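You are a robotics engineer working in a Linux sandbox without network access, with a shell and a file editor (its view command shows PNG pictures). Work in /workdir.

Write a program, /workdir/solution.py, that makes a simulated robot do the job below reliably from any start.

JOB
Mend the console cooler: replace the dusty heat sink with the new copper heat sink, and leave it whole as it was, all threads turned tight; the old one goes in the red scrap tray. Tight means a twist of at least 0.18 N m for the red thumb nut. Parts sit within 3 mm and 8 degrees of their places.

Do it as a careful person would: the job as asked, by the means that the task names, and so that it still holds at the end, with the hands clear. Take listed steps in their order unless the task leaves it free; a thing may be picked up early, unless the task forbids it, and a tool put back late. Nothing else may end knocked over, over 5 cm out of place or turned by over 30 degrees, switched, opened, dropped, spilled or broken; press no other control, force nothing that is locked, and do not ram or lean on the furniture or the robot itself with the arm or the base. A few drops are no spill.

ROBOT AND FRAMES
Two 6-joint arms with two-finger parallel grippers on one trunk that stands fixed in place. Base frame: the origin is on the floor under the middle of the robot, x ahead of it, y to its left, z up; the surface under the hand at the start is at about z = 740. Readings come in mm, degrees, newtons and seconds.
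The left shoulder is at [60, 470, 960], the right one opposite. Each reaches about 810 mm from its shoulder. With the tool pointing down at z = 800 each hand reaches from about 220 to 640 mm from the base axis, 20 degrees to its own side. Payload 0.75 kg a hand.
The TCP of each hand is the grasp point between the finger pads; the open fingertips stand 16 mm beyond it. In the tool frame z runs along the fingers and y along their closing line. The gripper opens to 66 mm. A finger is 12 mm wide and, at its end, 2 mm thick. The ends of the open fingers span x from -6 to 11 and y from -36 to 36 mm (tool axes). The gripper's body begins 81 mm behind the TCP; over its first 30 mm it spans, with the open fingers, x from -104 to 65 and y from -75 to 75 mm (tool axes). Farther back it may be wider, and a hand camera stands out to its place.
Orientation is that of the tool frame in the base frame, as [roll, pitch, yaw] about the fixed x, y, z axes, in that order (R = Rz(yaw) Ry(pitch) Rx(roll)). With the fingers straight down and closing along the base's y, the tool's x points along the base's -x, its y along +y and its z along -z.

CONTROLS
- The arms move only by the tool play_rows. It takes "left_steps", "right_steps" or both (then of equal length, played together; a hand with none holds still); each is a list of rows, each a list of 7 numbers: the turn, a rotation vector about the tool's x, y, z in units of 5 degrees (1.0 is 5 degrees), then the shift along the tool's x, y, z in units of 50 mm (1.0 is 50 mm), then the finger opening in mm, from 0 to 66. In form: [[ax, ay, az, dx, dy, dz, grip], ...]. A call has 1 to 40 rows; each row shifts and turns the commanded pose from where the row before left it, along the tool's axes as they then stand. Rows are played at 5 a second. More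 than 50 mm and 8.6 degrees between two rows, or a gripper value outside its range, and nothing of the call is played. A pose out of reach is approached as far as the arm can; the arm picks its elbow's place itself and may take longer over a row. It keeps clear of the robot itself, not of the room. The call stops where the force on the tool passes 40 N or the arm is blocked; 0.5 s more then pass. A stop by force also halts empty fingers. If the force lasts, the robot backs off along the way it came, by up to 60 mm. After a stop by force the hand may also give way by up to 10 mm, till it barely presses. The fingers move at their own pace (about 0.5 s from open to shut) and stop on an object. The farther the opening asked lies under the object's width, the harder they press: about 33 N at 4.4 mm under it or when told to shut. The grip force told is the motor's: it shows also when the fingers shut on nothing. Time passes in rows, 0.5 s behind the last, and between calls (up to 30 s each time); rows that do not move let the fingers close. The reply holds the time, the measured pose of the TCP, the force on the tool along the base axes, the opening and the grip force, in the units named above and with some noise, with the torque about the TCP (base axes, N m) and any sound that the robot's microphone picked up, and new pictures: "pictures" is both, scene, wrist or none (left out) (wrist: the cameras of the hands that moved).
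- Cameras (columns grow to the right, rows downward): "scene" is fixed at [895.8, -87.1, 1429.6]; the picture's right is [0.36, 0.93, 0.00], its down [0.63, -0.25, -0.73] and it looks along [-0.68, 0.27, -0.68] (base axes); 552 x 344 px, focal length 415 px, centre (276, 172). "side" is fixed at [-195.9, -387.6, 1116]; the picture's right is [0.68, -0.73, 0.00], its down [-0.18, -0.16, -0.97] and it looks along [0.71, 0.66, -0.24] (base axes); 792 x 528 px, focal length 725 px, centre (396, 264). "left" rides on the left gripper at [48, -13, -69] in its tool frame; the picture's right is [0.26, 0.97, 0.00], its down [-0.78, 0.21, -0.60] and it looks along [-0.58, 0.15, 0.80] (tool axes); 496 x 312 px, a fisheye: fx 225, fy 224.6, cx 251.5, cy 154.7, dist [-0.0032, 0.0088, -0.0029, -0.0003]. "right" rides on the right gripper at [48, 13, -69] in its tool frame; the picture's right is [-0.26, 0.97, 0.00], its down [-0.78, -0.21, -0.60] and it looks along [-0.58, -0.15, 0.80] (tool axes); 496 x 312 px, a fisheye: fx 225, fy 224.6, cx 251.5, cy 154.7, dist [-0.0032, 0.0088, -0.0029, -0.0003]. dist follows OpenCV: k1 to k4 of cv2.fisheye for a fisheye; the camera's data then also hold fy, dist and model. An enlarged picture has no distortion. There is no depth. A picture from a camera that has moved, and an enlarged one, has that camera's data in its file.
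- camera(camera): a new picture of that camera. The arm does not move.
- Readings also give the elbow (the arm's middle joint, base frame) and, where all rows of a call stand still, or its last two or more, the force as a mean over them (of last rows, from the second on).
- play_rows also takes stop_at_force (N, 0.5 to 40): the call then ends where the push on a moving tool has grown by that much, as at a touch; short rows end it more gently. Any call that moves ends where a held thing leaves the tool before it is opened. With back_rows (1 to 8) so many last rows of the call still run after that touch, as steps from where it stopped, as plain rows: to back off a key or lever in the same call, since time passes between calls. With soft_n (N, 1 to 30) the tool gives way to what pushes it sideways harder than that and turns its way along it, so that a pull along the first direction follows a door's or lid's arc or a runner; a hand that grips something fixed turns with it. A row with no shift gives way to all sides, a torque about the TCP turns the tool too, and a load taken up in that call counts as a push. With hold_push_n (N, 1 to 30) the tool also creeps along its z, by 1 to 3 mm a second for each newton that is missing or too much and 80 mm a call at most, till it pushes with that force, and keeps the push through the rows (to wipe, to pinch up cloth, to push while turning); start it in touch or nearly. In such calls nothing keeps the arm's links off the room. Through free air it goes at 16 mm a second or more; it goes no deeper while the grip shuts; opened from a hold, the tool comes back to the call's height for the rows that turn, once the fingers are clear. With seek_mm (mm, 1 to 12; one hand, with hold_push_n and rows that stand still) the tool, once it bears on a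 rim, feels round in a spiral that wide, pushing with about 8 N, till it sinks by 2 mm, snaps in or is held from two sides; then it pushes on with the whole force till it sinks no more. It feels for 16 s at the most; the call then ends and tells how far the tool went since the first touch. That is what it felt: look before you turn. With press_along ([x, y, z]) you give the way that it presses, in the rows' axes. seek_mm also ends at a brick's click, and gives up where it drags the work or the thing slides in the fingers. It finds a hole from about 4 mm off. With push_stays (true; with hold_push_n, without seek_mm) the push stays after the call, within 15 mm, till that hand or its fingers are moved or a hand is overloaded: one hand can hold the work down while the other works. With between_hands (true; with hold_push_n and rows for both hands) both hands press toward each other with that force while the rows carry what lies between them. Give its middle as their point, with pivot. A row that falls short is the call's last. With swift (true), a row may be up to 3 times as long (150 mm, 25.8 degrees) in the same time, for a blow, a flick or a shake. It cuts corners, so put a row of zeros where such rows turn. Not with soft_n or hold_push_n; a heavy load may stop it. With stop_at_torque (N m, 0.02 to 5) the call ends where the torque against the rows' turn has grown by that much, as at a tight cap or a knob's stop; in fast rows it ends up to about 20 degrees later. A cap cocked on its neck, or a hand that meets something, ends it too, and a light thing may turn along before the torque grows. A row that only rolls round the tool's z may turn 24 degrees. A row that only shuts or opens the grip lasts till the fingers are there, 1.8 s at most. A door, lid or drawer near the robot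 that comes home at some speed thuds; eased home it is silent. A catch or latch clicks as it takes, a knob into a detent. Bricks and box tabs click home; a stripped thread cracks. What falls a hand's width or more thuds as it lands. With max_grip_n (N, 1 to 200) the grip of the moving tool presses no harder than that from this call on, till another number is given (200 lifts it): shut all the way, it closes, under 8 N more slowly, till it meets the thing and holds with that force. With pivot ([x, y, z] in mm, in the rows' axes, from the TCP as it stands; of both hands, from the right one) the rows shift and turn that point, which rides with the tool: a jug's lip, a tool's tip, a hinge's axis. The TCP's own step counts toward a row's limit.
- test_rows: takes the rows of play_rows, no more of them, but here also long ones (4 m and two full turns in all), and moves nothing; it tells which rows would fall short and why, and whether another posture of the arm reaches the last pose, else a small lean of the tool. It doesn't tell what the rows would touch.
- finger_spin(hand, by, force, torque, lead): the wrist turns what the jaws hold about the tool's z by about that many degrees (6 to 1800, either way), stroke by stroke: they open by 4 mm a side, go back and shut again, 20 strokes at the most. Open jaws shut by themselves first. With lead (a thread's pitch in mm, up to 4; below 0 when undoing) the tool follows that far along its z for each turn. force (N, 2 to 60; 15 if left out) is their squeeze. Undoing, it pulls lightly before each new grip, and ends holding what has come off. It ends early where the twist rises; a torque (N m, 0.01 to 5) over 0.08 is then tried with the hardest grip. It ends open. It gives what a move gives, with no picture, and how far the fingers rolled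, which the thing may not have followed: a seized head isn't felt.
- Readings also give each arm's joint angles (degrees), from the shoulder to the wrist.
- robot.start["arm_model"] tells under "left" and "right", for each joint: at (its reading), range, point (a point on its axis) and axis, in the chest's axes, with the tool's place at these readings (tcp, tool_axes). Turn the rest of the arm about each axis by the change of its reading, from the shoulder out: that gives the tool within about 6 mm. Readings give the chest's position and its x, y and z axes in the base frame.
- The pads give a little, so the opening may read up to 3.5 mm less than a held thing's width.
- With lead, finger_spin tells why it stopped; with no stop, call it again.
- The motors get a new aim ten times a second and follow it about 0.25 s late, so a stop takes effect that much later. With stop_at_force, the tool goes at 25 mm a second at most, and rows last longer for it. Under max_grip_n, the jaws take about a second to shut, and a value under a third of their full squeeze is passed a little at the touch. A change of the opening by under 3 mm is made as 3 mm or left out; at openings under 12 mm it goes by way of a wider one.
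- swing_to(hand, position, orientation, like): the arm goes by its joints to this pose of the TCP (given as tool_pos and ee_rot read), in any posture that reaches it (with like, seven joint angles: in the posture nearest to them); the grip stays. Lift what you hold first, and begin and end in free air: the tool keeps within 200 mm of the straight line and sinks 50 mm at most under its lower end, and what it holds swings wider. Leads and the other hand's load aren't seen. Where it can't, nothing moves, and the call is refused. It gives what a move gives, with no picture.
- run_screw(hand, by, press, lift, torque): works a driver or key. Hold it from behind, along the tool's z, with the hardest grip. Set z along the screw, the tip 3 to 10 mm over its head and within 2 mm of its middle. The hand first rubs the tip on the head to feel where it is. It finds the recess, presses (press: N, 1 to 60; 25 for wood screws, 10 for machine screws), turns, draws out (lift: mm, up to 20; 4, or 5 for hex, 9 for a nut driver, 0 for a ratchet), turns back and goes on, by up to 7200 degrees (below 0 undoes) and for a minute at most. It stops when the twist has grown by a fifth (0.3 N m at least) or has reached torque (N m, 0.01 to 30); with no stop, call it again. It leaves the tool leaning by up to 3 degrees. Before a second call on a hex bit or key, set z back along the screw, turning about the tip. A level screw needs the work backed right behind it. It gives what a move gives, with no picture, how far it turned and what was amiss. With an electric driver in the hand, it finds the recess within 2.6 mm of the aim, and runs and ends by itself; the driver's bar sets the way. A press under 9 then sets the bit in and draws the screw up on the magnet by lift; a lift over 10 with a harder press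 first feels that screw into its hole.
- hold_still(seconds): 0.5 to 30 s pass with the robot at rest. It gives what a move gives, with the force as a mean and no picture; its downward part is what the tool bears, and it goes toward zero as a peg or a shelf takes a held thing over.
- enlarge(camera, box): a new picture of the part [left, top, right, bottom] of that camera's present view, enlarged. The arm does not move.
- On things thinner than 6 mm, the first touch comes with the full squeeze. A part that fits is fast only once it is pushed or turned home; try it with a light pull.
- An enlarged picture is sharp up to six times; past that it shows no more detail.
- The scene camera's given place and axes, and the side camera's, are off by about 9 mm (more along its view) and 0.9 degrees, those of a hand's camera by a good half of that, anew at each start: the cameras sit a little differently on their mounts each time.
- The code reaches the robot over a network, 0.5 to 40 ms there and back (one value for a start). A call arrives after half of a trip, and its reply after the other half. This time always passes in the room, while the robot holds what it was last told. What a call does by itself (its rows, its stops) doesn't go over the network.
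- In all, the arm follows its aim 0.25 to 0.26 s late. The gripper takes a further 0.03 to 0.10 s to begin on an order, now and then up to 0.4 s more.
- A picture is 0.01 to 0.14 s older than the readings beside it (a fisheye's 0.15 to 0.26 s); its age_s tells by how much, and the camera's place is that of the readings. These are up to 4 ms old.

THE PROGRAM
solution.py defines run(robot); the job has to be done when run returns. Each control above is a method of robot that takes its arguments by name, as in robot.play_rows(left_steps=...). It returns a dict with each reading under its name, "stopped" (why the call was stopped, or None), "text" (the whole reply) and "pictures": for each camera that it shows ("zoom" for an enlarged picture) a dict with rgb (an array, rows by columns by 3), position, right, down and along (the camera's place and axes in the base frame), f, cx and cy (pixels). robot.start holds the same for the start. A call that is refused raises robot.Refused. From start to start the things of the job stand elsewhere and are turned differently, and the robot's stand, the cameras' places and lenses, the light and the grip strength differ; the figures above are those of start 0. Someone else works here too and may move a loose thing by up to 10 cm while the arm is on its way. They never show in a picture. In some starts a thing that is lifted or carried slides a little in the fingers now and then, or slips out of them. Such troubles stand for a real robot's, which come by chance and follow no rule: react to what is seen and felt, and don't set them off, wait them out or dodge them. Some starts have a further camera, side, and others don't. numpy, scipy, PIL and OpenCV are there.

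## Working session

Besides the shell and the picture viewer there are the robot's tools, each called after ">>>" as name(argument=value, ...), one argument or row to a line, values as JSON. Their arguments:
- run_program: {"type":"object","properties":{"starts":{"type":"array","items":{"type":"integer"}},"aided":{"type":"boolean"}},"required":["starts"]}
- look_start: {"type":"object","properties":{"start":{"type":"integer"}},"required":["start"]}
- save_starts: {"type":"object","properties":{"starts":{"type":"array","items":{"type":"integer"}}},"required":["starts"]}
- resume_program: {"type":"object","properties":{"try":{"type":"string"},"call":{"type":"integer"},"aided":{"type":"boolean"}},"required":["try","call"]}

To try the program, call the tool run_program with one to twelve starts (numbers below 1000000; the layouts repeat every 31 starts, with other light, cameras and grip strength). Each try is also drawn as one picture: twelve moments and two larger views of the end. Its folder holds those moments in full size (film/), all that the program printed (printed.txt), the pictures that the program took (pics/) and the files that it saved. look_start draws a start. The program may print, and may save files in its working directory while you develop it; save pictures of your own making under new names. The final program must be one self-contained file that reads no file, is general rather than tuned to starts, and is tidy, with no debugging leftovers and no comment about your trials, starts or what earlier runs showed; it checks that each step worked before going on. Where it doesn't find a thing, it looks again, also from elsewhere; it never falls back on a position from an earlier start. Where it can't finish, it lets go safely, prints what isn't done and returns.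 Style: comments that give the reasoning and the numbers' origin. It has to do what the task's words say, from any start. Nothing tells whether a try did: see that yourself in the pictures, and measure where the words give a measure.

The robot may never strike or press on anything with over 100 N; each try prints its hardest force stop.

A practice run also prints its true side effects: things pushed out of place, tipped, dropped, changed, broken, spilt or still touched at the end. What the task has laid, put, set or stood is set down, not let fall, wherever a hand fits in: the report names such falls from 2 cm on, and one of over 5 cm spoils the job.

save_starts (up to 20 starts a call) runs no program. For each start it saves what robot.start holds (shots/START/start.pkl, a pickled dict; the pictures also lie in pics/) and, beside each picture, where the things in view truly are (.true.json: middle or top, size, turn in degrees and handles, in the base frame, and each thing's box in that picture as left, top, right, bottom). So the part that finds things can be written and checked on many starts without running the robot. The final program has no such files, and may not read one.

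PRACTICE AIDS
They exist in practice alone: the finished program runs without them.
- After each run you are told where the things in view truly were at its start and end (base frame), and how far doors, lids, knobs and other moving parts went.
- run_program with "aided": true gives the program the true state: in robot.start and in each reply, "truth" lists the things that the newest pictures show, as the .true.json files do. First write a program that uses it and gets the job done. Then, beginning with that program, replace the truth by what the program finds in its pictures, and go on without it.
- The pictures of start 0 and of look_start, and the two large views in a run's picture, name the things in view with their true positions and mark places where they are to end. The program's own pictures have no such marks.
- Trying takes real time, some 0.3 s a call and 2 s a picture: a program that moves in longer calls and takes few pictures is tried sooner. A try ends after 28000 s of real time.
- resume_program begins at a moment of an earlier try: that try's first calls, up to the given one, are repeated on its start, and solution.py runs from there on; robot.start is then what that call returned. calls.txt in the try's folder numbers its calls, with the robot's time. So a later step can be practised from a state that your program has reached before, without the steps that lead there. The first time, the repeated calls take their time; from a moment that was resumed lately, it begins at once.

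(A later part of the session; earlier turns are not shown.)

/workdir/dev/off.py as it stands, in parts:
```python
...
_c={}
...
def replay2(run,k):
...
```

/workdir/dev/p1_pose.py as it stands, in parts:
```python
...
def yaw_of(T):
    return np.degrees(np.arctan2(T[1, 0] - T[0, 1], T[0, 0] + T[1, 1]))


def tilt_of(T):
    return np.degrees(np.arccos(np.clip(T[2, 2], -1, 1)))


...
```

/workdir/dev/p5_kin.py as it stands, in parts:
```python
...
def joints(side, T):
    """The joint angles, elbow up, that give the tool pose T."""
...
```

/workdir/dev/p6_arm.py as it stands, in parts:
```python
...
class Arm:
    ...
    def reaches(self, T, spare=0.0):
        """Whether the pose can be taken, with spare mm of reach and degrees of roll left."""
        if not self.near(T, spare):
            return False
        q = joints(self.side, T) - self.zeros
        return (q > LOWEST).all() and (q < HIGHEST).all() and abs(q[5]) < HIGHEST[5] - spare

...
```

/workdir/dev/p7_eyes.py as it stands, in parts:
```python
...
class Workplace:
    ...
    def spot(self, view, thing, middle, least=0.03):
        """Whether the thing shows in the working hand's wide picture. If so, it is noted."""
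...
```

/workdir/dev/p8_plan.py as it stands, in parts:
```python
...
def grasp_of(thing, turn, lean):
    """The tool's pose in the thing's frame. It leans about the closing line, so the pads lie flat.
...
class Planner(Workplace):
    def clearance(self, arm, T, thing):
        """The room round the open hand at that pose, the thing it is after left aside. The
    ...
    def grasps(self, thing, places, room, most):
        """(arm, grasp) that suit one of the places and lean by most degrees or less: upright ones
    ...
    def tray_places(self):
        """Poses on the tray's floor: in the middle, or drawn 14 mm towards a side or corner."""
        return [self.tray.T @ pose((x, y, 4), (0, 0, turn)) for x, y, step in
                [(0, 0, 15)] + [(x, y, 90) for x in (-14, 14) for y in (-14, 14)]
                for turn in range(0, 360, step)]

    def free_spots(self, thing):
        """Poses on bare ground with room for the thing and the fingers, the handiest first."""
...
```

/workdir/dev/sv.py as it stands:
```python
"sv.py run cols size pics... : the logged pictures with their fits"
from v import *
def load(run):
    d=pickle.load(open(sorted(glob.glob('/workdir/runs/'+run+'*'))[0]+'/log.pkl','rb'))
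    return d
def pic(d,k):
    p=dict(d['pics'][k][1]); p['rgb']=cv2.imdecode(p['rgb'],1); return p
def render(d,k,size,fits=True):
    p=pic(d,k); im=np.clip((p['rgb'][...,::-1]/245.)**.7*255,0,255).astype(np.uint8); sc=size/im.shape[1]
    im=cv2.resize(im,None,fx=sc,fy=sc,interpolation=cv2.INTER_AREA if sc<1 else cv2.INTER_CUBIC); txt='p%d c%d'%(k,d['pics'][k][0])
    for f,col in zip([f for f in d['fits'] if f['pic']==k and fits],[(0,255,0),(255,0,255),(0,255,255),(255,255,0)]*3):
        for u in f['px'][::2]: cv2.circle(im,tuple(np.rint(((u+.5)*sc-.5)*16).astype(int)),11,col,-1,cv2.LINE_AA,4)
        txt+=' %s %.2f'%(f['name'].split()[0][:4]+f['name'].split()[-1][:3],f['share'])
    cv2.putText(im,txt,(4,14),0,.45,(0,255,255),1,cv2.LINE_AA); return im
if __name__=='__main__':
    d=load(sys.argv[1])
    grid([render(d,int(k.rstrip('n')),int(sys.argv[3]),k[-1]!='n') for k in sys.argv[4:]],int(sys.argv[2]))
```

```bash
cd /workdir/runs; for r in 043_start13 043_start2; do awk '/STEP take off the first/,/STEP take off the clamp/' $r/log.txt | grep -v "lift miss\|fit p.*console" | cut -c1-170 | tail -n +20 | head -75; echo ======; done
```

```text
 115   200   fit p28 first thumb nut 0.65 215 moved [ 0.2 -0.3 -0.7  0.1 -0.  -0. ]
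 115   200   rise 4.3 -> 4.6
 117   203   grip 26.6 9.5 [0.5, -0.2, 0.6] [371.6 148.9 862.7]
 118   206   rolled to -165 26.6 [-0.13, -0.03, 0.0] [-1.8, 0.8, -0.9] [371.2 148.6 863.4]
 121   211   fit p29 first thumb nut 0.63 215 moved [ 0.  -0.4 -0.9  0.  -0.   0. ]
 121   211   rise 5.1 -> 5.5
 123   214   grip 26.6 10.1 [3.0, -3.2, -0.2] [370.9 148.9 863.5]
 124   217   rolled to -165 26.6 [0.09, -0.01, -0.02] [3.9, -4.6, 0.8] [371.6 149.2 863.9]
 127   222   fit p30 first thumb nut 0.60 215 moved [-0.   0.6 -0.1  0.1  0.  -0. ]
 127   222   rise 6.3 -> 5.9
 128   224   plan first thumb nut left lean 0 [292. -48. 752.] -92 True
 137   237   lower None 2:1.0(-0.2,0.3)3 0:-0.5(0.4,0.3)3
 139   240   grip 26.6 19.2 [2.9, -5.7, -0.2] [371.8 149.2 863.4]
 143   244 INJECT drop ('first thumb nut', np.True_)
 145   247 RECOVER the first thumb nut is not where it was | console 364 104 801 y-94 t0; copper 377 -57 768 y144 t0; collar 369 104 813 y-94 t0; fan 369 104 822 y-94 t0;
 152   254   fit p32 first thumb nut 0.69 216 moved [-0.1 -0.6  1.   0.   0.2  0. ]
 164   271   grip 26.6 10.1 [3.0, -3.3, -0.1] [370.6 149.4 864.5]
 165   274   rolled to -165 26.6 [0.04, 0.17, -0.17] [3.8, -5.1, 1.2] [372.  146.5 865.6]
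 168   279   fit p34 first thumb nut 0.62 215 moved [ 0.2 -0.2 -0.6  0.  -0.1 -0. ]
 168   279   rise 5.7 -> 5.9
 169   281   plan first thumb nut left lean 0 [292. -48. 752.] -92 True
 178   295   lower None 2:1.9(-0.1,-0.2)4 0:0.3(0.6,0.1)3
 180   297   grip 27.0 19.4 [4.3, -3.9, 1.2] [370.3 150.5 865.4]
 189   308   held p36 first thumb nut 0.70 185 moved [-0.1  0.3 -1.5  0.1 -0.   0. ]
 195   315   lower None 37:34.8(0.4,2.0)2 29:27.0(-0.4,2.6)2 21:22.0(-0.4,-0.0)2 13:12.0(-0.9,0.8)2 5:4.0(0.4,-0.2)4
 200   320   lower -1.9 2:3.5(1.2,-0.0)-2 -1:-1.8(-0.2,0.9)5 -4:-1.8(-0.1,0.8)8 -7:-1.9(0.0,0.7)12 -10:1.2(0.5,0.4)2
 202   322 STEP take off the second thumb nut
 212   338   grip 27.0 32.9 [2.8, -3.8, -0.3] [365.6  55.3 857.3]
 213   341   rolled to -166 26.6 [0.2, 0.16, 0.01] [4.2, -6.7, 1.5] [365.2  54.9 858.2]
 216   346   fit p38 second thumb nut 0.61 214 moved [ 0.1 -0.1 -0.4  0.1 -0.2  0. ]
 216   346   rise 0.9 -> 0.9
 219   350   grip 27.4 9.8 [5.5, -9.3, -0.8] [364.8  55.5 857.5]
 220   353   rolled to -166 27.4 [0.03, -0.01, 0.01] [4.0, -5.5, 1.1] [365.2  55.9 858.1]
 223   358   fit p39 second thumb nut 0.58 214 moved [ 0.1  1.2  1.8  0.1 -0.1 -0. ]
 223   358   rise 4.1 -> 1.8
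 228   363   grip 27.4 10.0 [4.4, -6.0, 2.8] [364.1  56.3 860.5]
 229   366   rolled to -165 27.0 [-0.15, -0.19, -0.03] [-2.0, 1.9, 0.2] [364.3  56.4 861.2]
 232   372   fit p40 second thumb nut 0.60 214 moved [ 0.1 -0.4 -0.6 -0.1 -0.  -0. ]
 232   372   rise 2.6 -> 2.8
 235   375   grip 27.0 10.2 [3.1, -3.6, 0.6] [365.1  55.  861.5]
 236   378   rolled to -165 27.0 [0.08, 0.1, -0.01] [-1.7, 0.9, -0.5] [364.8  54.8 862.4]
 239   383   fit p41 second thumb nut 0.68 215 moved [ 0.2 -0.4 -0.6 -0.  -0.2  0. ]
 239   383   rise 3.5 -> 3.7
 242   387   grip 27.0 10.4 [-2.9, 3.9, 0.4] [363.1  56.3 862.3]
 243   390   rolled to -165 26.6 [0.03, 0.0, -0.06] [3.3, -4.5, 2.9] [362.6  56.3 863. ]
 246   395   fit p42 second thumb nut 0.62 214 moved [-0.  -0.4 -0.7  0.  -0.1 -0. ]
 246   395   rise 4.4 -> 4.6
 248   398   grip 26.6 9.9 [1.5, -1.3, -0.6] [363.1  55.3 863.2]
 249   401   rolled to -165 26.6 [0.12, 0.1, -0.02] [3.5, -5.2, 0.5] [363.2  55.1 864. ]
 252   406   fit p43 second thumb nut 0.66 215 moved [-0.2 -0.5 -0.7  0.  -0.  -0. ]
 252   406   rise 5.3 -> 5.5
 254   409   grip 26.6 9.4 [-3.0, 5.2, -0.4] [363.2  55.3 864.8]
 255   412   rolled to -165 26.6 [0.19, 0.04, -0.01] [1.2, 0.2, -0.2] [362.7  55.4 865.3]
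 258   417   fit p44 second thumb nut 0.62 215 moved [-0.2 -0.4 -0.1  0.1 -0.  -0. ]
 258   417   rise 6.2 -> 5.9
 259   419   plan second thumb nut left lean 0 [475. 402. 740.] -2 True
 268   432   lower None 2:1.8(0.2,-1.0)3 0:-0.5(0.1,-0.4)3
 270   434   grip 26.2 19.5 [-1.8, 4.7, -0.6] [363.3  54.6 864.1]
 274   439 INJECT drop ('second thumb nut', np.True_)
 276   442 RECOVER the second thumb nut is not where it was | console 361 106 801 y-93 t0; copper 377 -57 768 y144 t0; collar 366 106 813 y-93 t0; fan 366 106 822 y-93 t0
 283   449   fit p46 second thumb nut 0.81 177 moved [-0.3 -0.  -0.6  0.1 -0.2  0. ]
 293   464   grip 27.0 8.9 [2.9, -4.3, 0.9] [362.9  55.6 863.7]
 294   468    TEXT stopped in row 14 (left hand): the held thing left the tool; the commanded pose is now the measured one []
 294   468   rolled to -165 13.7 [0.18, 0.07, 0.0] [0.9, -0.8, 0.3] [360.4  46.8 866.4]
 294   468 RECOVER the fingers slid off the second thumb nut | console 355 112 801 y-95 t0; copper 377 -57 768 y144 t0; collar 360 111 813 y-95 t0; fan 360 111 822 y-95 t
 308   491   grip 27.0 10.1 [1.5, -2.2, -0.2] [354.4  61.1 864.6]
 309   494    TEXT stopped in row 8 (left hand): the held thing left the tool; the commanded pose is now the measured one []
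 309   494 RECOVER the fingers slid off the second thumb nut | console 358 100 801 y-91 t0; copper 377 -57 768 y144 t0; collar 363 100 813 y-91 t0; fan 363 100 822 y-91 t
 324   514   grip 27.4 9.8 [1.9, -1.5, 0.7] [362.1  49.8 865.5]
 325   518    TEXT stopped in row 14 (left hand): the held thing left the tool; the commanded pose is now the measured one []
 325   518 RECOVER the fingers slid off the second thumb nut | console 352 107 801 y-93 t0; copper 377 -57 768 y144 t0; collar 358 107 813 y-93 t0; fan 358 107 822 y-93 t
 339   542   grip 27.0 9.6 [-2.3, 2.4, 0.8] [355.1  55.7 866.5]
 340   545   rolled to -165 26.6 [-0.05, 0.0, 0.02] [1.1, -2.0, 0.3] [354.9  54.5 865.6]
 343   550   fit p51 second thumb nut 0.62 214 moved [-0.3 -0.5 -0.3  0.  -0.  -0. ]
 343   550   rise 6.0 -> 5.9
======
 110   182   fit p24 first thumb nut 0.58 213 moved [ 0.5 -0.9 -0.5 -0.  -0.1  0. ]
 110   182   rise 4.5 -> 4.6
 114   186   grip 26.5 9.7 [-1.2, 0.6, 0.4] [364.2  45.9 864. ]
 115   190   rolled to -165 26.5 [0.01, 0.02, -0.02] [2.6, -4.8, 1.2] [364.   45.2 864.5]
 118   195   fit p25 first thumb nut 0.67 213 moved [-0.2 -0.9 -0.9 -0.   0.   0. ]
 118   195   rise 5.1 -> 5.5
 121   198   grip 26.5 9.9 [-1.9, 1.9, -0.4] [363.7  46.  865.5]
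 122   202   rolled to -165 26.5 [0.13, 0.04, 0.0] [1.7, -2.8, 0.4] [363.5  46.  865.9]
 125   206   fit p26 first thumb nut 0.62 213 moved [ 0.1 -0.4 -0.   0.  -0.  -0. ]
 125   206   rise 6.3 -> 5.9
 126   208   plan first thumb nut left lean 0 [574. 303. 740.] 10 True
 135   221   lower None 2:1.2(0.4,0.1)-0 0:0.9(0.1,-0.2)3
 137   223   grip 26.9 20.1 [4.1, -7.2, 0.5] [363.7  45.5 865.6]
 141   228 INJECT drop ('first thumb nut', np.True_)
 143   230 RECOVER the first thumb nut is not where it was | console 355 -2 801 y-91 t0; copper 398 -171 768 y10 t0; collar 360 -2 813 y-91 t0; fan 360 -2 822 y-91 t0; ba
 150   237   fit p28 first thumb nut 0.72 216 moved [ 0.  -0.4  1.1  0.   0.2  0. ]
 160   252   grip 26.5 9.8 [-2.6, 4.5, -0.5] [363.2  46.6 865.5]
 161   256   rolled to -166 26.5 [-0.32, -0.08, 0.02] [-0.5, -0.2, 0.1] [363.7  46.5 865.6]
 164   261   fit p30 first thumb nut 0.59 213 moved [ 0.5 -0.2 -0.4  0.1 -0.   0. ]
 164   261   rise 6.0 -> 5.9
 165   262   plan first thumb nut left lean 0 [574. 303. 740.] 10 True
 174   276   lower None 2:2.3(-0.0,-0.1)-3 0:-0.0(-0.1,-0.6)2
 176   278   grip 26.9 19.2 [5.6, -9.2, 3.9] [364.7  44.5 864.7]
 185   292   held p32 first thumb nut 0.55 188 moved [-0.4 -0.2 -0.9 -0.1  0.4  0. ]
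 191   299   lower None 37:37.1(0.4,1.1)4 29:29.9(1.6,0.0)2 21:22.0(0.6,-0.3)3 13:14.1(0.8,-0.9)2 5:5.2(0.7,0.5)3
 196   304   lower -2.1 2:3.6(1.6,-0.1)3 -1:-0.7(0.4,0.2)4 -4:-2.1(-0.2,0.1)4 -7:-2.1(2.0,-0.8)8 -10:-1.9(2.1,-1.0)-2
 198   306 STEP take off the second thumb nut
 222   348 calibrated right [-0.09 -0.34  0.91  1.1  -2.93 -2.5 ] [ 55.45  12.02 -75.63] console [363.81  -1.47 752.1 ] -90.7
 234   363   grip 26.1 32.7 [4.6, 6.8, -0.2] [362.1 -49.8 858.2]
 235   366   rolled to -166 26.1 [0.11, -0.05, -0.04] [1.6, 3.2, -0.3] [362.3 -49.5 859. ]
 238   371   fit p40 second thumb nut 0.67 214 moved [ 0.6 -0.  -1.4  0.  -0.   0. ]
 238   371   rise -0.0 -> 0.9
 240   374   grip 26.5 10.1 [3.4, 6.4, 0.0] [361.8 -50.1 859.6]
 241   377   rolled to -165 26.5 [0.17, -0.01, -0.05] [1.3, 2.6, 0.4] [362.  -49.8 860.6]
 244   382   fit p41 second thumb nut 0.63 215 moved [ 0.6 -0.1 -1.3 -0.   0.  -0. ]
 244   382   rise 1.0 -> 1.8
 246   385   grip 26.5 8.9 [2.2, 3.2, -0.3] [362.2 -49.7 861. ]
 247   388   rolled to -165 26.5 [0.08, 0.07, -0.05] [2.6, 4.5, 1.2] [362.2 -49.5 861.7]
 250   394   fit p42 second thumb nut 0.64 215 moved [ 0.8 -0.4 -1.7 -0.   0.   0. ]
 250   394   rise 1.5 -> 2.8
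 253   397   grip 26.5 9.7 [0.7, 2.2, 0.8] [362.  -49.8 861.5]
 254   400   rolled to -165 26.5 [0.16, -0.11, -0.04] [0.2, -0.4, 0.4] [362.1 -49.5 862.1]
 257   405   fit p43 second thumb nut 0.59 215 moved [ 0.6 -0.2 -1.4  0.   0.  -0. ]
 257   405   rise 2.7 -> 3.7
 260   409   grip 26.9 10.1 [3.1, 4.2, 0.2] [361.6 -50.8 862.5]
 261   412   rolled to -165 26.5 [0.25, -0.09, -0.01] [1.1, 1.5, 3.2] [361.  -50.5 863.6]
 264   417   fit p44 second thumb nut 0.64 214 moved [ 0.5 -0.1 -1.3  0.   0.  -0. ]
 264   417   rise 3.8 -> 4.6
 266   420   grip 26.5 9.8 [-0.4, -0.9, -0.3] [361.8 -50.3 864.4]
 267   423   rolled to -165 26.5 [0.21, -0.03, -0.06] [2.5, 3.8, 2.2] [361.7 -49.8 865.1]
 270   428   fit p45 second thumb nut 0.57 214 moved [ 0.3 -0.  -1.2 -0.   0.   0. ]
 270   428   rise 4.8 -> 5.5
 272   431   grip 26.5 10.3 [5.4, 7.9, 1.9] [362.2 -50.2 865.9]
 273   435   rolled to -165 26.5 [0.08, -0.06, 0.01] [2.1, -0.3, 0.9] [361.7 -49.3 866.7]
 276   440   fit p46 second thumb nut 0.65 214 moved [-0.1  0.  -1.  -0.  -0.   0. ]
 276   440   rise 5.3 -> 5.9
 277   441   plan second thumb nut right lean 0 [ 527. -158.  740.] -5 True
 286   455   lower None 2:2.8(0.3,0.8)4 0:0.5(0.7,0.7)3
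 288   458   grip 26.9 18.8 [-3.9, -4.3, 0.6] [363.  -47.9 865.3]
 292   462 INJECT drop ('second thumb nut', np.True_)
 294   465 RECOVER the second thumb nut is not where it was | console 355 -2 801 y-91 t0; copper 398 -171 768 y10 t0; collar 360 -2 813 y-91 t0; fan 359 -2 822 y-92 t0; b
 301   473   fit p48 second thumb nut 0.68 216 moved [-0.2 -0.1  0.5  0.2  0.4 -0. ]
 314   490   grip 26.5 9.4 [0.9, 2.2, 0.2] [362.4 -49.3 863.9]
 315   492    TEXT stopped in row 8 (right hand): the held thing left the tool; the commanded pose is now the measured one []
 315   492 RECOVER the fingers slid off the second thumb nut | console 365 3 801 y-86 t0; copper 398 -171 768 y10 t0; collar 370 3 813 y-86 t0; fan 370 3 822 y-86 t0; bar
 329   513   grip 27.3 9.6 [3.3, 4.5, 0.1] [377.3 -44.5 865.5]
 330   517    TEXT stopped in row 14 (right hand): the held thing left the tool; the commanded pose is now the measured one []
 330   517   rolled to -165 11.3 [-0.14, 0.11, -0.05] [-1.8, -0.5, 1.8] [382.5 -41.2 869.6]
 330   517 RECOVER the fingers slid off the second thumb nut | console 361 -4 801 y-89 t0; copper 398 -171 768 y10 t0; collar 366 -4 813 y-89 t0; fan 366 -4 822 y-89 t0; 
 346   543   grip 26.5 10.1 [5.9, 7.4, 1.0] [371.  -51.4 865.4]
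 347   547    TEXT stopped in row 14 (right hand): the held thing left the tool; the commanded pose is now the measured one []
 347   547   rolled to -165 20.3 [-0.03, 0.03, -0.02] [-2.3, -3.2, 0.5] [373.9 -49.6 867.5]
 347   547 RECOVER the fingers slid off the second thumb nut | console 357 -10 801 y-91 t0; copper 398 -171 768 y10 t0; collar 362 -10 813 y-91 t0; fan 362 -10 822 y-91 t
 363   573   grip 26.5 10.2 [0.7, 1.1, 0.9] [365.4 -56.6 867.9]
 364   576   rolled to -166 26.5 [-0.26, 0.09, 0.05] [2.6, 3.7, -0.4] [365.7 -57.1 868.2]
======
```

```bash
cd /workdir/dev; cat > g30.py <<'E'
from off import *
import time
W,view=replay2('043_start17',111)
d,S=_c['043_start17']
for t in W.things: t.T=d['things'][t.name]
W.bare=d['bare']; W.dusty.seated=False
for a in W.arms: print(a.side,a.calibrated,a.reach)
for t in W.things: print(t.name,t.T[:3,3].round(),round(yaw_of(t.T)),None if t.spot is None else t.spot[:2,3].round())
print('leaflet',W.leaflet[:3,3],yaw_of(W.leaflet))
for most,room in ((24,2.),(33,2.),(42,-2.)):
    g=list(W.grasps(W.dusty,[W.dusty.T],room,most)); print(most,len(g),[(a.side,round(180-tilt_of(x))) for a,x in g][:8])
    o=list(itertools.islice(W.grasps(W.dusty,W.tray_places(),room+2,most),8)); print('  onward',[(a.side,round(180-tilt_of(x))) for a,x in o])
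a=W.arms[1]
for turn in (0,180):
  for lean in (-21,-9,0,9,21):
    g=grasp_of(W.dusty,turn,lean); T=W.dusty.T@g
    print(turn,lean,a.reaches(T,4),round(W.clearance(a,T,W.dusty),1),joints('right',T).round())
print(len(W.free_spots(W.dusty)))
E
python3 g30.py
```

```text
Traceback (most recent call last):
  File "/workdir/dev/g30.py", line 4, in <module>
    d,S=_c['043_start17']
        ^^
NameError: name '_c' is not defined
```

```bash
cd /workdir/dev; sed -i 's/^from off import \*/exec(open("off.py").read())/' g30.py; python3 g30.py
```

```text
left False 594.9511387091072
right True 594.9511387091072
job board [ 346. -170.  740.] -135 None
console [ 371. -141.  752.] -133 None
scrap tray [558. -36. 753.] 45 None
dusty heat sink [ 316. -479.  740.] 107 [ 263. -526.]
copper heat sink [ 263. -270.  751.] 143 None
air collar [ 512. -242.  739.] -135 [ 505. -248.]
fan [ 288. -594.  738.] 105 [ 285. -593.]
clamp bar [ 297. -333.  752.] -135 [ 296. -333.]
first thumb nut [ 440. -303.  739.] -150 [ 432. -299.]
second thumb nut [ 395. -339.  737.] -60 [ 392. -339.]
leaflet [ 518.29 -300.27  740.  ] -152.91316468544534
24 0 []
  onward [('right', 21), ('right', 21), ('right', 21), ('right', 21), ('right', 24), ('right', 24), ('right', 24), ('right', 24)]
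33 0 []
  onward [('right', 21), ('right', 21), ('right', 21), ('right', 21), ('right', 24), ('right', 24), ('right', 24), ('right', 24)]
42 0 []
  onward [('right', 21), ('right', 21), ('right', 21), ('right', 21), ('right', 24), ('right', 24), ('right', 24), ('right', 24)]
0 -21 True -49.7 [ -17.   17.  134.   26.   44. -145.]
0 -9 True -45.9 [  -9.   13.  139.   16.   33. -129.]
0 0 True -43.5 [  -2.   11.  141.    1.   27. -110.]
0 9 True -35.3 [  5.  10. 143. -20.  26. -84.]
0 21 True -19.8 [ 16.  12. 144. -44.  30. -51.]
180 -21 True -37.5 [ 14.  12. 144. -44.  30. 128.]
180 -9 True -42.4 [  4.  10. 143. -19.  26.  95.]
180 0 True -49.7 [ -3.  11. 141.   1.  28.  69.]
180 9 True -49.7 [-10.  13. 138.  16.  34.  50.]
180 21 True -46.9 [-17.  18. 134.  26.  44.  34.]
12612
```

```bash
cd /workdir/runs/043_start7; cat printed.txt | cut -c1-150 | head -30; awk '/STEP put the dusty/,/STEP fit the copper/' log.txt | grep -v "lift miss" | cut -c1-200 | tail -n +14 | head -100
```

```text
Trying again: the first thumb nut is not where it was
Trying again: the second thumb nut is not where it was
Trying again: the clamp bar is not where it was
Trying again: the console is not where it was
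Trying again: the fan is not where it was
Trying again: the air collar is not where it was
Trying again: the dusty heat sink is not where it was
Trying again: the scrap tray is not where it was
Trying again: the scrap tray is nowhere to be seen
Trying again: the scrap tray is not where it was
Trying again: the scrap tray is nowhere to be seen
Trying again: the scrap tray is not where it was
Trying again: the dusty heat sink is not where it was
Trying again: the copper heat sink is not where it was
Trying again: the air collar is not where it was
Trying again: the fan is not where it was
Trying again: the clamp bar is not where it was
Trying again: the console is not where it was
Trying again: the first thumb nut is not where it was
Trying again: the second thumb nut is not where it was
done
cpu 180.673842443
 562   771   grip 53.6 19.6 [7.5, 6.4, 3.6] [ 390.8 -125.6  810.1]
 570   783   held p69 dusty heat sink 0.77 943 moved [-2.8 -0.1 -2.  -0.   1.2  0.1]
 572   785   fit p70 scrap tray 0.06 47 moved [-0.2 -2.7  0.  -0.3 -0.1  1.5]
 572   785 RECOVER the scrap tray is not where it was | console 386 -127 801 y-125 t0; copper 297 -288 768 y-96 t0; collar 265 -537 750 y-72 t0; fan 224 -318 759 y3 t0; bar 526 -199 744 y-132 t0; nut 
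 578   796   cand p71 scrap tray [('0.02', 333, 104), ('0.02', 435, 26), ('0.02', 461, -126), ('0.02', 384, -69), ('0.01', 540, -185)]
 581   801   cand p72 scrap tray [('0.72', 544, -10), ('0.11', 482, -54), ('0.06', 482, 34), ('0.06', 598, 44), ('0.04', 578, -78)]
 585   807   cand p73 scrap tray [('0.07', 552, -12), ('0.07', 503, -78), ('0.03', 479, -7), ('0.02', 372, 157), ('0.02', 470, 66)]
 587   809   fit p74 scrap tray 0.76 54 moved [ 5.7  0.2  0.8 -0.1  0.5  2.1]
 589   810   fit p75 scrap tray 0.49 70 moved [-1.1 -0.9 -2.9  0.2 -0.2  2.1]
 593   813   cand p76 scrap tray [('0.03', 325, 113), ('0.02', 496, -183), ('0.02', 427, 19), ('0.01', 402, -87), ('0.01', 532, -284)]
 594   813   cand p77 scrap tray [('0.52', 534, 0), ('0.20', 470, -42), ('0.06', 466, 34), ('0.05', 544, -76), ('0.05', 590, 52)]
 598   819   cand p78 scrap tray [('0.07', 553, -12), ('0.06', 502, -77), ('0.03', 479, -6), ('0.03', 352, 139), ('0.02', 409, 197)]
 600   821   fit p79 scrap tray 0.76 55 moved [ 5.8  0.5  0.8 -0.1  0.4  2.1]
 602   822   fit p80 scrap tray 0.34 101 moved [ 7.3 -0.4 -0.4  0.3 -0.   2.1]
 606   825   cand p81 scrap tray [('0.03', 322, 112), ('0.02', 496, -182), ('0.02', 406, -57), ('0.02', 364, 173), ('0.02', 588, -233)]
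 610   829   cand p82 scrap tray [('0.09', 548, -18), ('0.05', 497, -72), ('0.03', 455, -204), ('0.02', 394, -155), ('0.02', 206, 103)]
 612   831   fit p83 scrap tray 0.89 47 moved [14.   0.4  1.2  0.2 -0.8  0. ]
 614   832   fit p84 scrap tray 0.69 71 moved [-11.6   1.6   0.6   0.1  -0.3  -0. ]
 618   837   cand p85 scrap tray [('0.03', 277, -262), ('0.02', 248, -178), ('0.02', 253, -105), ('0.02', 205, -238), ('0.01', 272, -336)]
 622   843   cand p86 scrap tray [('0.02', 454, 75), ('0.02', 289, 170), ('0.02', 361, 122), ('0.02', 206, 228), ('0.02', 211, 359)]
 626   850   cand p87 scrap tray [('0.03', 278, -272), ('0.02', 202, -249), ('0.02', 307, -456), ('0.01', 373, -311), ('0.01', 278, -608)]
 628   852   fit p88 scrap tray 0.23 99 moved [ 8.7  2.2  2.8 -0.1 -0.1  2.8]
 632   859   cand p89 scrap tray [('0.02', 232, 334), ('0.02', 350, 284), ('0.01', 412, 326), ('0.01', 524, 403), ('0.01', 224, 583)]
 636   865   cand p90 scrap tray [('0.03', 327, 116), ('0.02', 435, -105), ('0.02', 433, 28), ('0.02', 505, -171), ('0.02', 399, 134)]
 640   870   cand p91 scrap tray [('0.03', 433, -259), ('0.02', 433, -108), ('0.02', 370, -55), ('0.02', 504, -282), ('0.02', 364, -135)]
 644   876   cand p92 scrap tray [('0.19', 534, 12), ('0.06', 604, 35), ('0.02', 295, 326), ('0.02', 369, 176), ('0.02', 474, 63)]
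 646   878   fit p93 scrap tray 0.45 162 moved [  0.  -10.1  -0.4  -0.4   0.1  -2.6]
 648   879   fit p94 scrap tray 0.16 162 moved [ 0.1 -1.1  0.5  0.4  0.5  7.9]
 652   886   cand p95 scrap tray [('0.03', 465, -242), ('0.02', 411, -293), ('0.02', 483, -315), ('0.01', 586, -267), ('0.01', 457, -384)]
 654   887   fit p96 scrap tray 0.36 150 moved [ 0.8  3.4 -1.9  2.6 -0.4 -4.3]
 658   894   cand p97 scrap tray [('0.02', 343, 631), ('0.02', 298, 383), ('0.02', 325, 463), ('0.02', 268, 512), ('0.02', 328, 556)]
 658   894 RECOVER the scrap tray is nowhere to be seen | console 386 -127 801 y-125 t0; copper 297 -288 768 y-96 t0; collar 265 -537 750 y-72 t0; fan 224 -318 759 y3 t0; bar 526 -199 744 y-132 t0; nu
 658   894   plan dusty heat sink right lean 10 [507. -48. 756.] 83 True
 662   903   held p98 dusty heat sink 0.76 944 moved [ 0.1  0.   0.   0.  -0.1 -0. ]
 664   904   fit p99 scrap tray 0.08 47 moved [ 0.3 -6.   0.2 -0.7 -0.2 -0.6]
 664   904 RECOVER the scrap tray is not where it was | console 386 -127 801 y-125 t0; copper 297 -288 768 y-96 t0; collar 265 -537 750 y-72 t0; fan 224 -318 759 y3 t0; bar 526 -199 744 y-132 t0; nut 
 670   915   cand p100 scrap tray [('0.02', 329, 113), ('0.02', 435, -105), ('0.02', 435, 26), ('0.02', 506, -174), ('0.01', 590, -234)]
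 673   920   cand p101 scrap tray [('0.72', 544, -10), ('0.11', 482, -54), ('0.06', 482, 34), ('0.06', 596, 46), ('0.04', 578, -78)]
 677   927   cand p102 scrap tray [('0.08', 503, -76), ('0.08', 551, -12), ('0.03', 477, -1), ('0.02', 371, 156), ('0.02', 456, 76)]
 679   928   fit p103 scrap tray 0.45 82 moved [ 6.  -1.3 -1.7  0.2  0.3 -0.4]
 681   930   fit p104 scrap tray 0.78 55 moved [ 6.7 -1.5  0.8  0.1  0.4 -2.5]
 685   933   cand p105 scrap tray [('0.03', 327, 113), ('0.02', 498, -182), ('0.02', 427, 19), ('0.01', 402, -87), ('0.01', 274, 52)]
 686   933   cand p106 scrap tray [('0.52', 534, 0), ('0.18', 470, -42), ('0.07', 466, 34), ('0.05', 544, -76), ('0.05', 590, 52)]
 690   938   cand p107 scrap tray [('0.05', 551, -15), ('0.05', 499, -81), ('0.02', 353, 139), ('0.02', 478, -11), ('0.02', 469, 65)]
 692   940   fit p108 scrap tray 0.80 55 moved [ 8.7  2.2  1.  -0.1  0.4  2.1]
 694   941   fit p109 scrap tray 0.36 94 moved [ 4.4 -0.2 -0.2 -0.  -0.5 -2.3]
 698   944   cand p110 scrap tray [('0.03', 322, 112), ('0.02', 498, -180), ('0.02', 385, -26), ('0.02', 432, -107), ('0.02', 588, -233)]
 702   949   cand p111 scrap tray [('0.09', 551, -15), ('0.06', 500, -69), ('0.03', 455, -203), ('0.02', 392, -155), ('0.02', 205, 71)]
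 704   950   fit p112 scrap tray 0.85 47 moved [ 9.5  1.   0.7  0.1 -0.5 -0.2]
 706   952   fit p113 scrap tray 0.74 66 moved [-14.3  -0.2  -2.9  -0.2  -0.    2.1]
 710   956   cand p114 scrap tray [('0.03', 277, -262), ('0.02', 248, -178), ('0.02', 251, -105), ('0.02', 274, -336), ('0.01', 203, -237)]
 714   962   cand p115 scrap tray [('0.02', 454, 75), ('0.02', 287, 170), ('0.02', 359, 120), ('0.02', 203, 227), ('0.01', 211, 354)]
 718   969   cand p116 scrap tray [('0.04', 278, -272), ('0.02', 203, -248), ('0.02', 307, -456), ('0.01', 373, -311), ('0.01', 304, -633)]
 720   971   fit p117 scrap tray 0.29 129 moved [ 2.7  0.9 -3.9  0.3 -1.   4. ]
 724   978   cand p118 scrap tray [('0.02', 233, 340), ('0.02', 352, 287), ('0.01', 413, 328), ('0.01', 224, 581), ('0.01', 146, 469)]
 728   984   cand p119 scrap tray [('0.03', 327, 116), ('0.02', 435, -105), ('0.02', 435, 28), ('0.02', 504, -173), ('0.02', 379, 169)]
 732   989   cand p120 scrap tray [('0.03', 429, -262), ('0.02', 396, -159), ('0.02', 502, -279), ('0.02', 396, -82), ('0.01', 487, -15)]
 736   995   cand p121 scrap tray [('0.20', 534, 14), ('0.06', 604, 35), ('0.02', 295, 326), ('0.02', 367, 174), ('0.02', 474, 63)]
 738   997   fit p122 scrap tray 0.44 162 moved [-2.  -9.4  1.3 -0.9  0.8 -3. ]
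 740   998   fit p123 scrap tray 0.18 162 moved [-1.3 -0.9  0.2  0.3  0.3  9. ]
 744  1004   cand p124 scrap tray [('0.03', 469, -242), ('0.03', 412, -290), ('0.02', 484, -315), ('0.01', 585, -269), ('0.01', 456, -384)]
 746  1006   fit p125 scrap tray 0.36 153 moved [ 2.9  6.4  0.4  3.3 -0.3  0.3]
 750  1013   cand p126 scrap tray [('0.02', 297, 382), ('0.02', 345, 632), ('0.02', 268, 509), ('0.02', 325, 460), ('0.02', 328, 553)]
 750  1013 RECOVER the scrap tray is nowhere to be seen | console 386 -127 801 y-125 t0; copper 297 -288 768 y-96 t0; collar 265 -537 750 y-72 t0; fan 224 -318 759 y3 t0; bar 526 -199 744 y-132 t0; nu
 750  1013   plan dusty heat sink right lean 10 [507. -48. 756.] 83 True
 754  1022   held p127 dusty heat sink 0.77 943 moved [ 0.1 -0.   0.  -0.  -0.1 -0. ]
 756  1023   fit p128 scrap tray 0.07 48 moved [ 0.7 -2.2  0.  -0.  -0.1 -2.3]
 756  1023 RECOVER the scrap tray is not where it was | console 386 -127 801 y-125 t0; copper 297 -288 768 y-96 t0; collar 265 -537 750 y-72 t0; fan 224 -318 759 y3 t0; bar 526 -199 744 y-132 t0; nut 
 762  1034   cand p129 scrap tray [('0.03', 329, 113), ('0.02', 435, -105), ('0.02', 434, 24), ('0.02', 504, -176), ('0.01', 590, -234)]
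 765  1039   cand p130 scrap tray [('0.72', 544, -10), ('0.10', 482, -54), ('0.06', 482, 34), ('0.06', 594, 48), ('0.05', 578, -78)]
 769  1045   cand p131 scrap tray [('0.07', 551, -12), ('0.07', 503, -79), ('0.02', 477, -7), ('0.02', 354, 136), ('0.02', 470, 66)]
 771  1047   fit p132 scrap tray 0.79 54 moved [ 6.5  0.2  0.9 -0.1  0.5  2.1]
 773  1048   fit p133 scrap tray 0.50 69 moved [-0.4  0.1 -2.7  0.2 -0.   2. ]
 777  1052   cand p134 scrap tray [('0.03', 325, 113), ('0.02', 498, -182), ('0.02', 427, 19), ('0.02', 402, -87), ('0.01', 267, 50)]
 778  1052   cand p135 scrap tray [('0.52', 534, 0), ('0.20', 470, -42), ('0.06', 466, 34), ('0.05', 544, -76), ('0.05', 590, 52)]
 782  1057   cand p136 scrap tray [('0.06', 553, -15), ('0.05', 500, -78), ('0.03', 479, -3), ('0.02', 353, 140), ('0.02', 410, 197)]
 784  1059   fit p137 scrap tray 0.79 55 moved [ 7.7  3.6  1.  -0.   0.4  2.2]
 786  1060   fit p138 scrap tray 0.37 92 moved [ 1.2 -0.9  0.1 -0.1  0.  -0.3]
 790  1063   cand p139 scrap tray [('0.03', 322, 113), ('0.02', 462, -164), ('0.02', 385, -26), ('0.02', 588, -233), ('0.01', 448, -89)]
 794  1068   cand p140 scrap tray [('0.07', 529, -39), ('0.03', 455, -203), ('0.02', 391, -153), ('0.02', 322, -81), ('0.02', 206, 70)]
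 796  1070   fit p141 scrap tray 0.56 43 moved [-4.1  2.  -0.7 -0.1 -0.1  1.2]
 800  1074   cand p142 scrap tray [('0.03', 278, -262), ('0.02', 248, -178), ('0.02', 256, -100), ('0.02', 272, -336), ('0.02', 251, -24)]
 804  1080   cand p143 scrap tray [('0.02', 287, 168), ('0.02', 454, 75), ('0.02', 359, 122), ('0.02', 211, 233), ('0.01', 211, 345)]
 808  1087   cand p144 scrap tray [('0.04', 278, -272), ('0.02', 205, -257), ('0.02', 307, -456), ('0.01', 371, -311), ('0.01', 278, -608)]
 810  1089   fit p145 scrap tray 0.19 99 moved [12.4  1.8  1.6 -0.1  0.   2.2]
 814  1096   cand p146 scrap tray [('0.02', 230, 335), ('0.02', 349, 284), ('0.01', 410, 326), ('0.01', 224, 581), ('0.01', 518, 400)]
 818  1102   cand p147 scrap tray [('0.03', 328, 118), ('0.02', 435, -105), ('0.02', 433, 28), ('0.02', 504, -173), ('0.02', 400, 136)]
 822  1107   cand p148 scrap tray [('0.03', 429, -262), ('0.02', 417, -130), ('0.02', 501, -279), ('0.02', 370, -57), ('0.01', 486, -13)]
 826  1113   cand p149 scrap tray [('0.19', 543, 14), ('0.04', 612, 39), ('0.03', 481, 54), ('0.02', 295, 327), ('0.02', 310, 255)]
 828  1115   fit p150 scrap tray 0.81 162 moved [ -2.5 -24.2   2.3  -2.1   1.   12.9]
 828  1115   plan dusty heat sink right lean 10 [ 373. -536.  740.] 48 False
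 833  1127   held p151 dusty heat sink 0.81 943 moved [ 0.1  0.1 -0.   0.1 -0.1 -0.1]
 839  1134   lower None 37:38.1(1.4,0.2)3 29:30.0(1.5,-0.1)3 21:21.9(1.5,-0.7)2 13:13.7(0.9,-0.2)2 5:5.1(1.1,-0.1)3
 843  1138   lower -1.3 2:1.6(1.0,-0.5)2 -1:-0.3(1.0,-0.7)3 -4:-1.3(1.1,-0.6)10 -7:-1.2(0.8,-0.2)-7
 845  1140   plan dusty heat sink right lean 27 [555.  -7. 758.] 62 True
 849  1148   fit p152 dusty heat sink 0.80 892 moved [ 0.6  0.1  0.2  0.4 -0.6  0.1]
 852  1152   fit p153 dusty heat sink 0.79 890 moved [ 0.1  0.1 -0.2  0.2 -0.3  0. ]
 856  1156   lower None 2:1.7(1.6,0.0)3 0:-0.2(-0.0,0.9)4
 858  1158   grip 53.6 18.7 [-0.3, 1.7, 0.6] [ 367.4 -542.4  776.1]
 862  1162 INJECT drop ('dusty heat sink', np.False_)
```

```bash
cd /workdir/runs; cat 040*/printed.txt 041*/printed.txt 042*/printed.txt | grep Trying | cut -c1-100 | sort | uniq -c | sort -rn
```

```text
      9 Trying again: the copper heat sink is not where it was
      9 Trying again: the air collar does not show in the fingers
      3 Trying again: the second thumb nut is not where it was
      3 Trying again: the dusty heat sink did not land where the ground should be
      2 Trying again: the air collar is not where it was
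      1 Trying again: the first thumb nut is not where it was
      1 Trying again: the fingers slid off the second thumb nut
      1 Trying again: the dusty heat sink is not where it was
      1 Trying again: the copper heat sink cannot be gripped as planned
      1 Trying again: the clamp bar is not where it was
```

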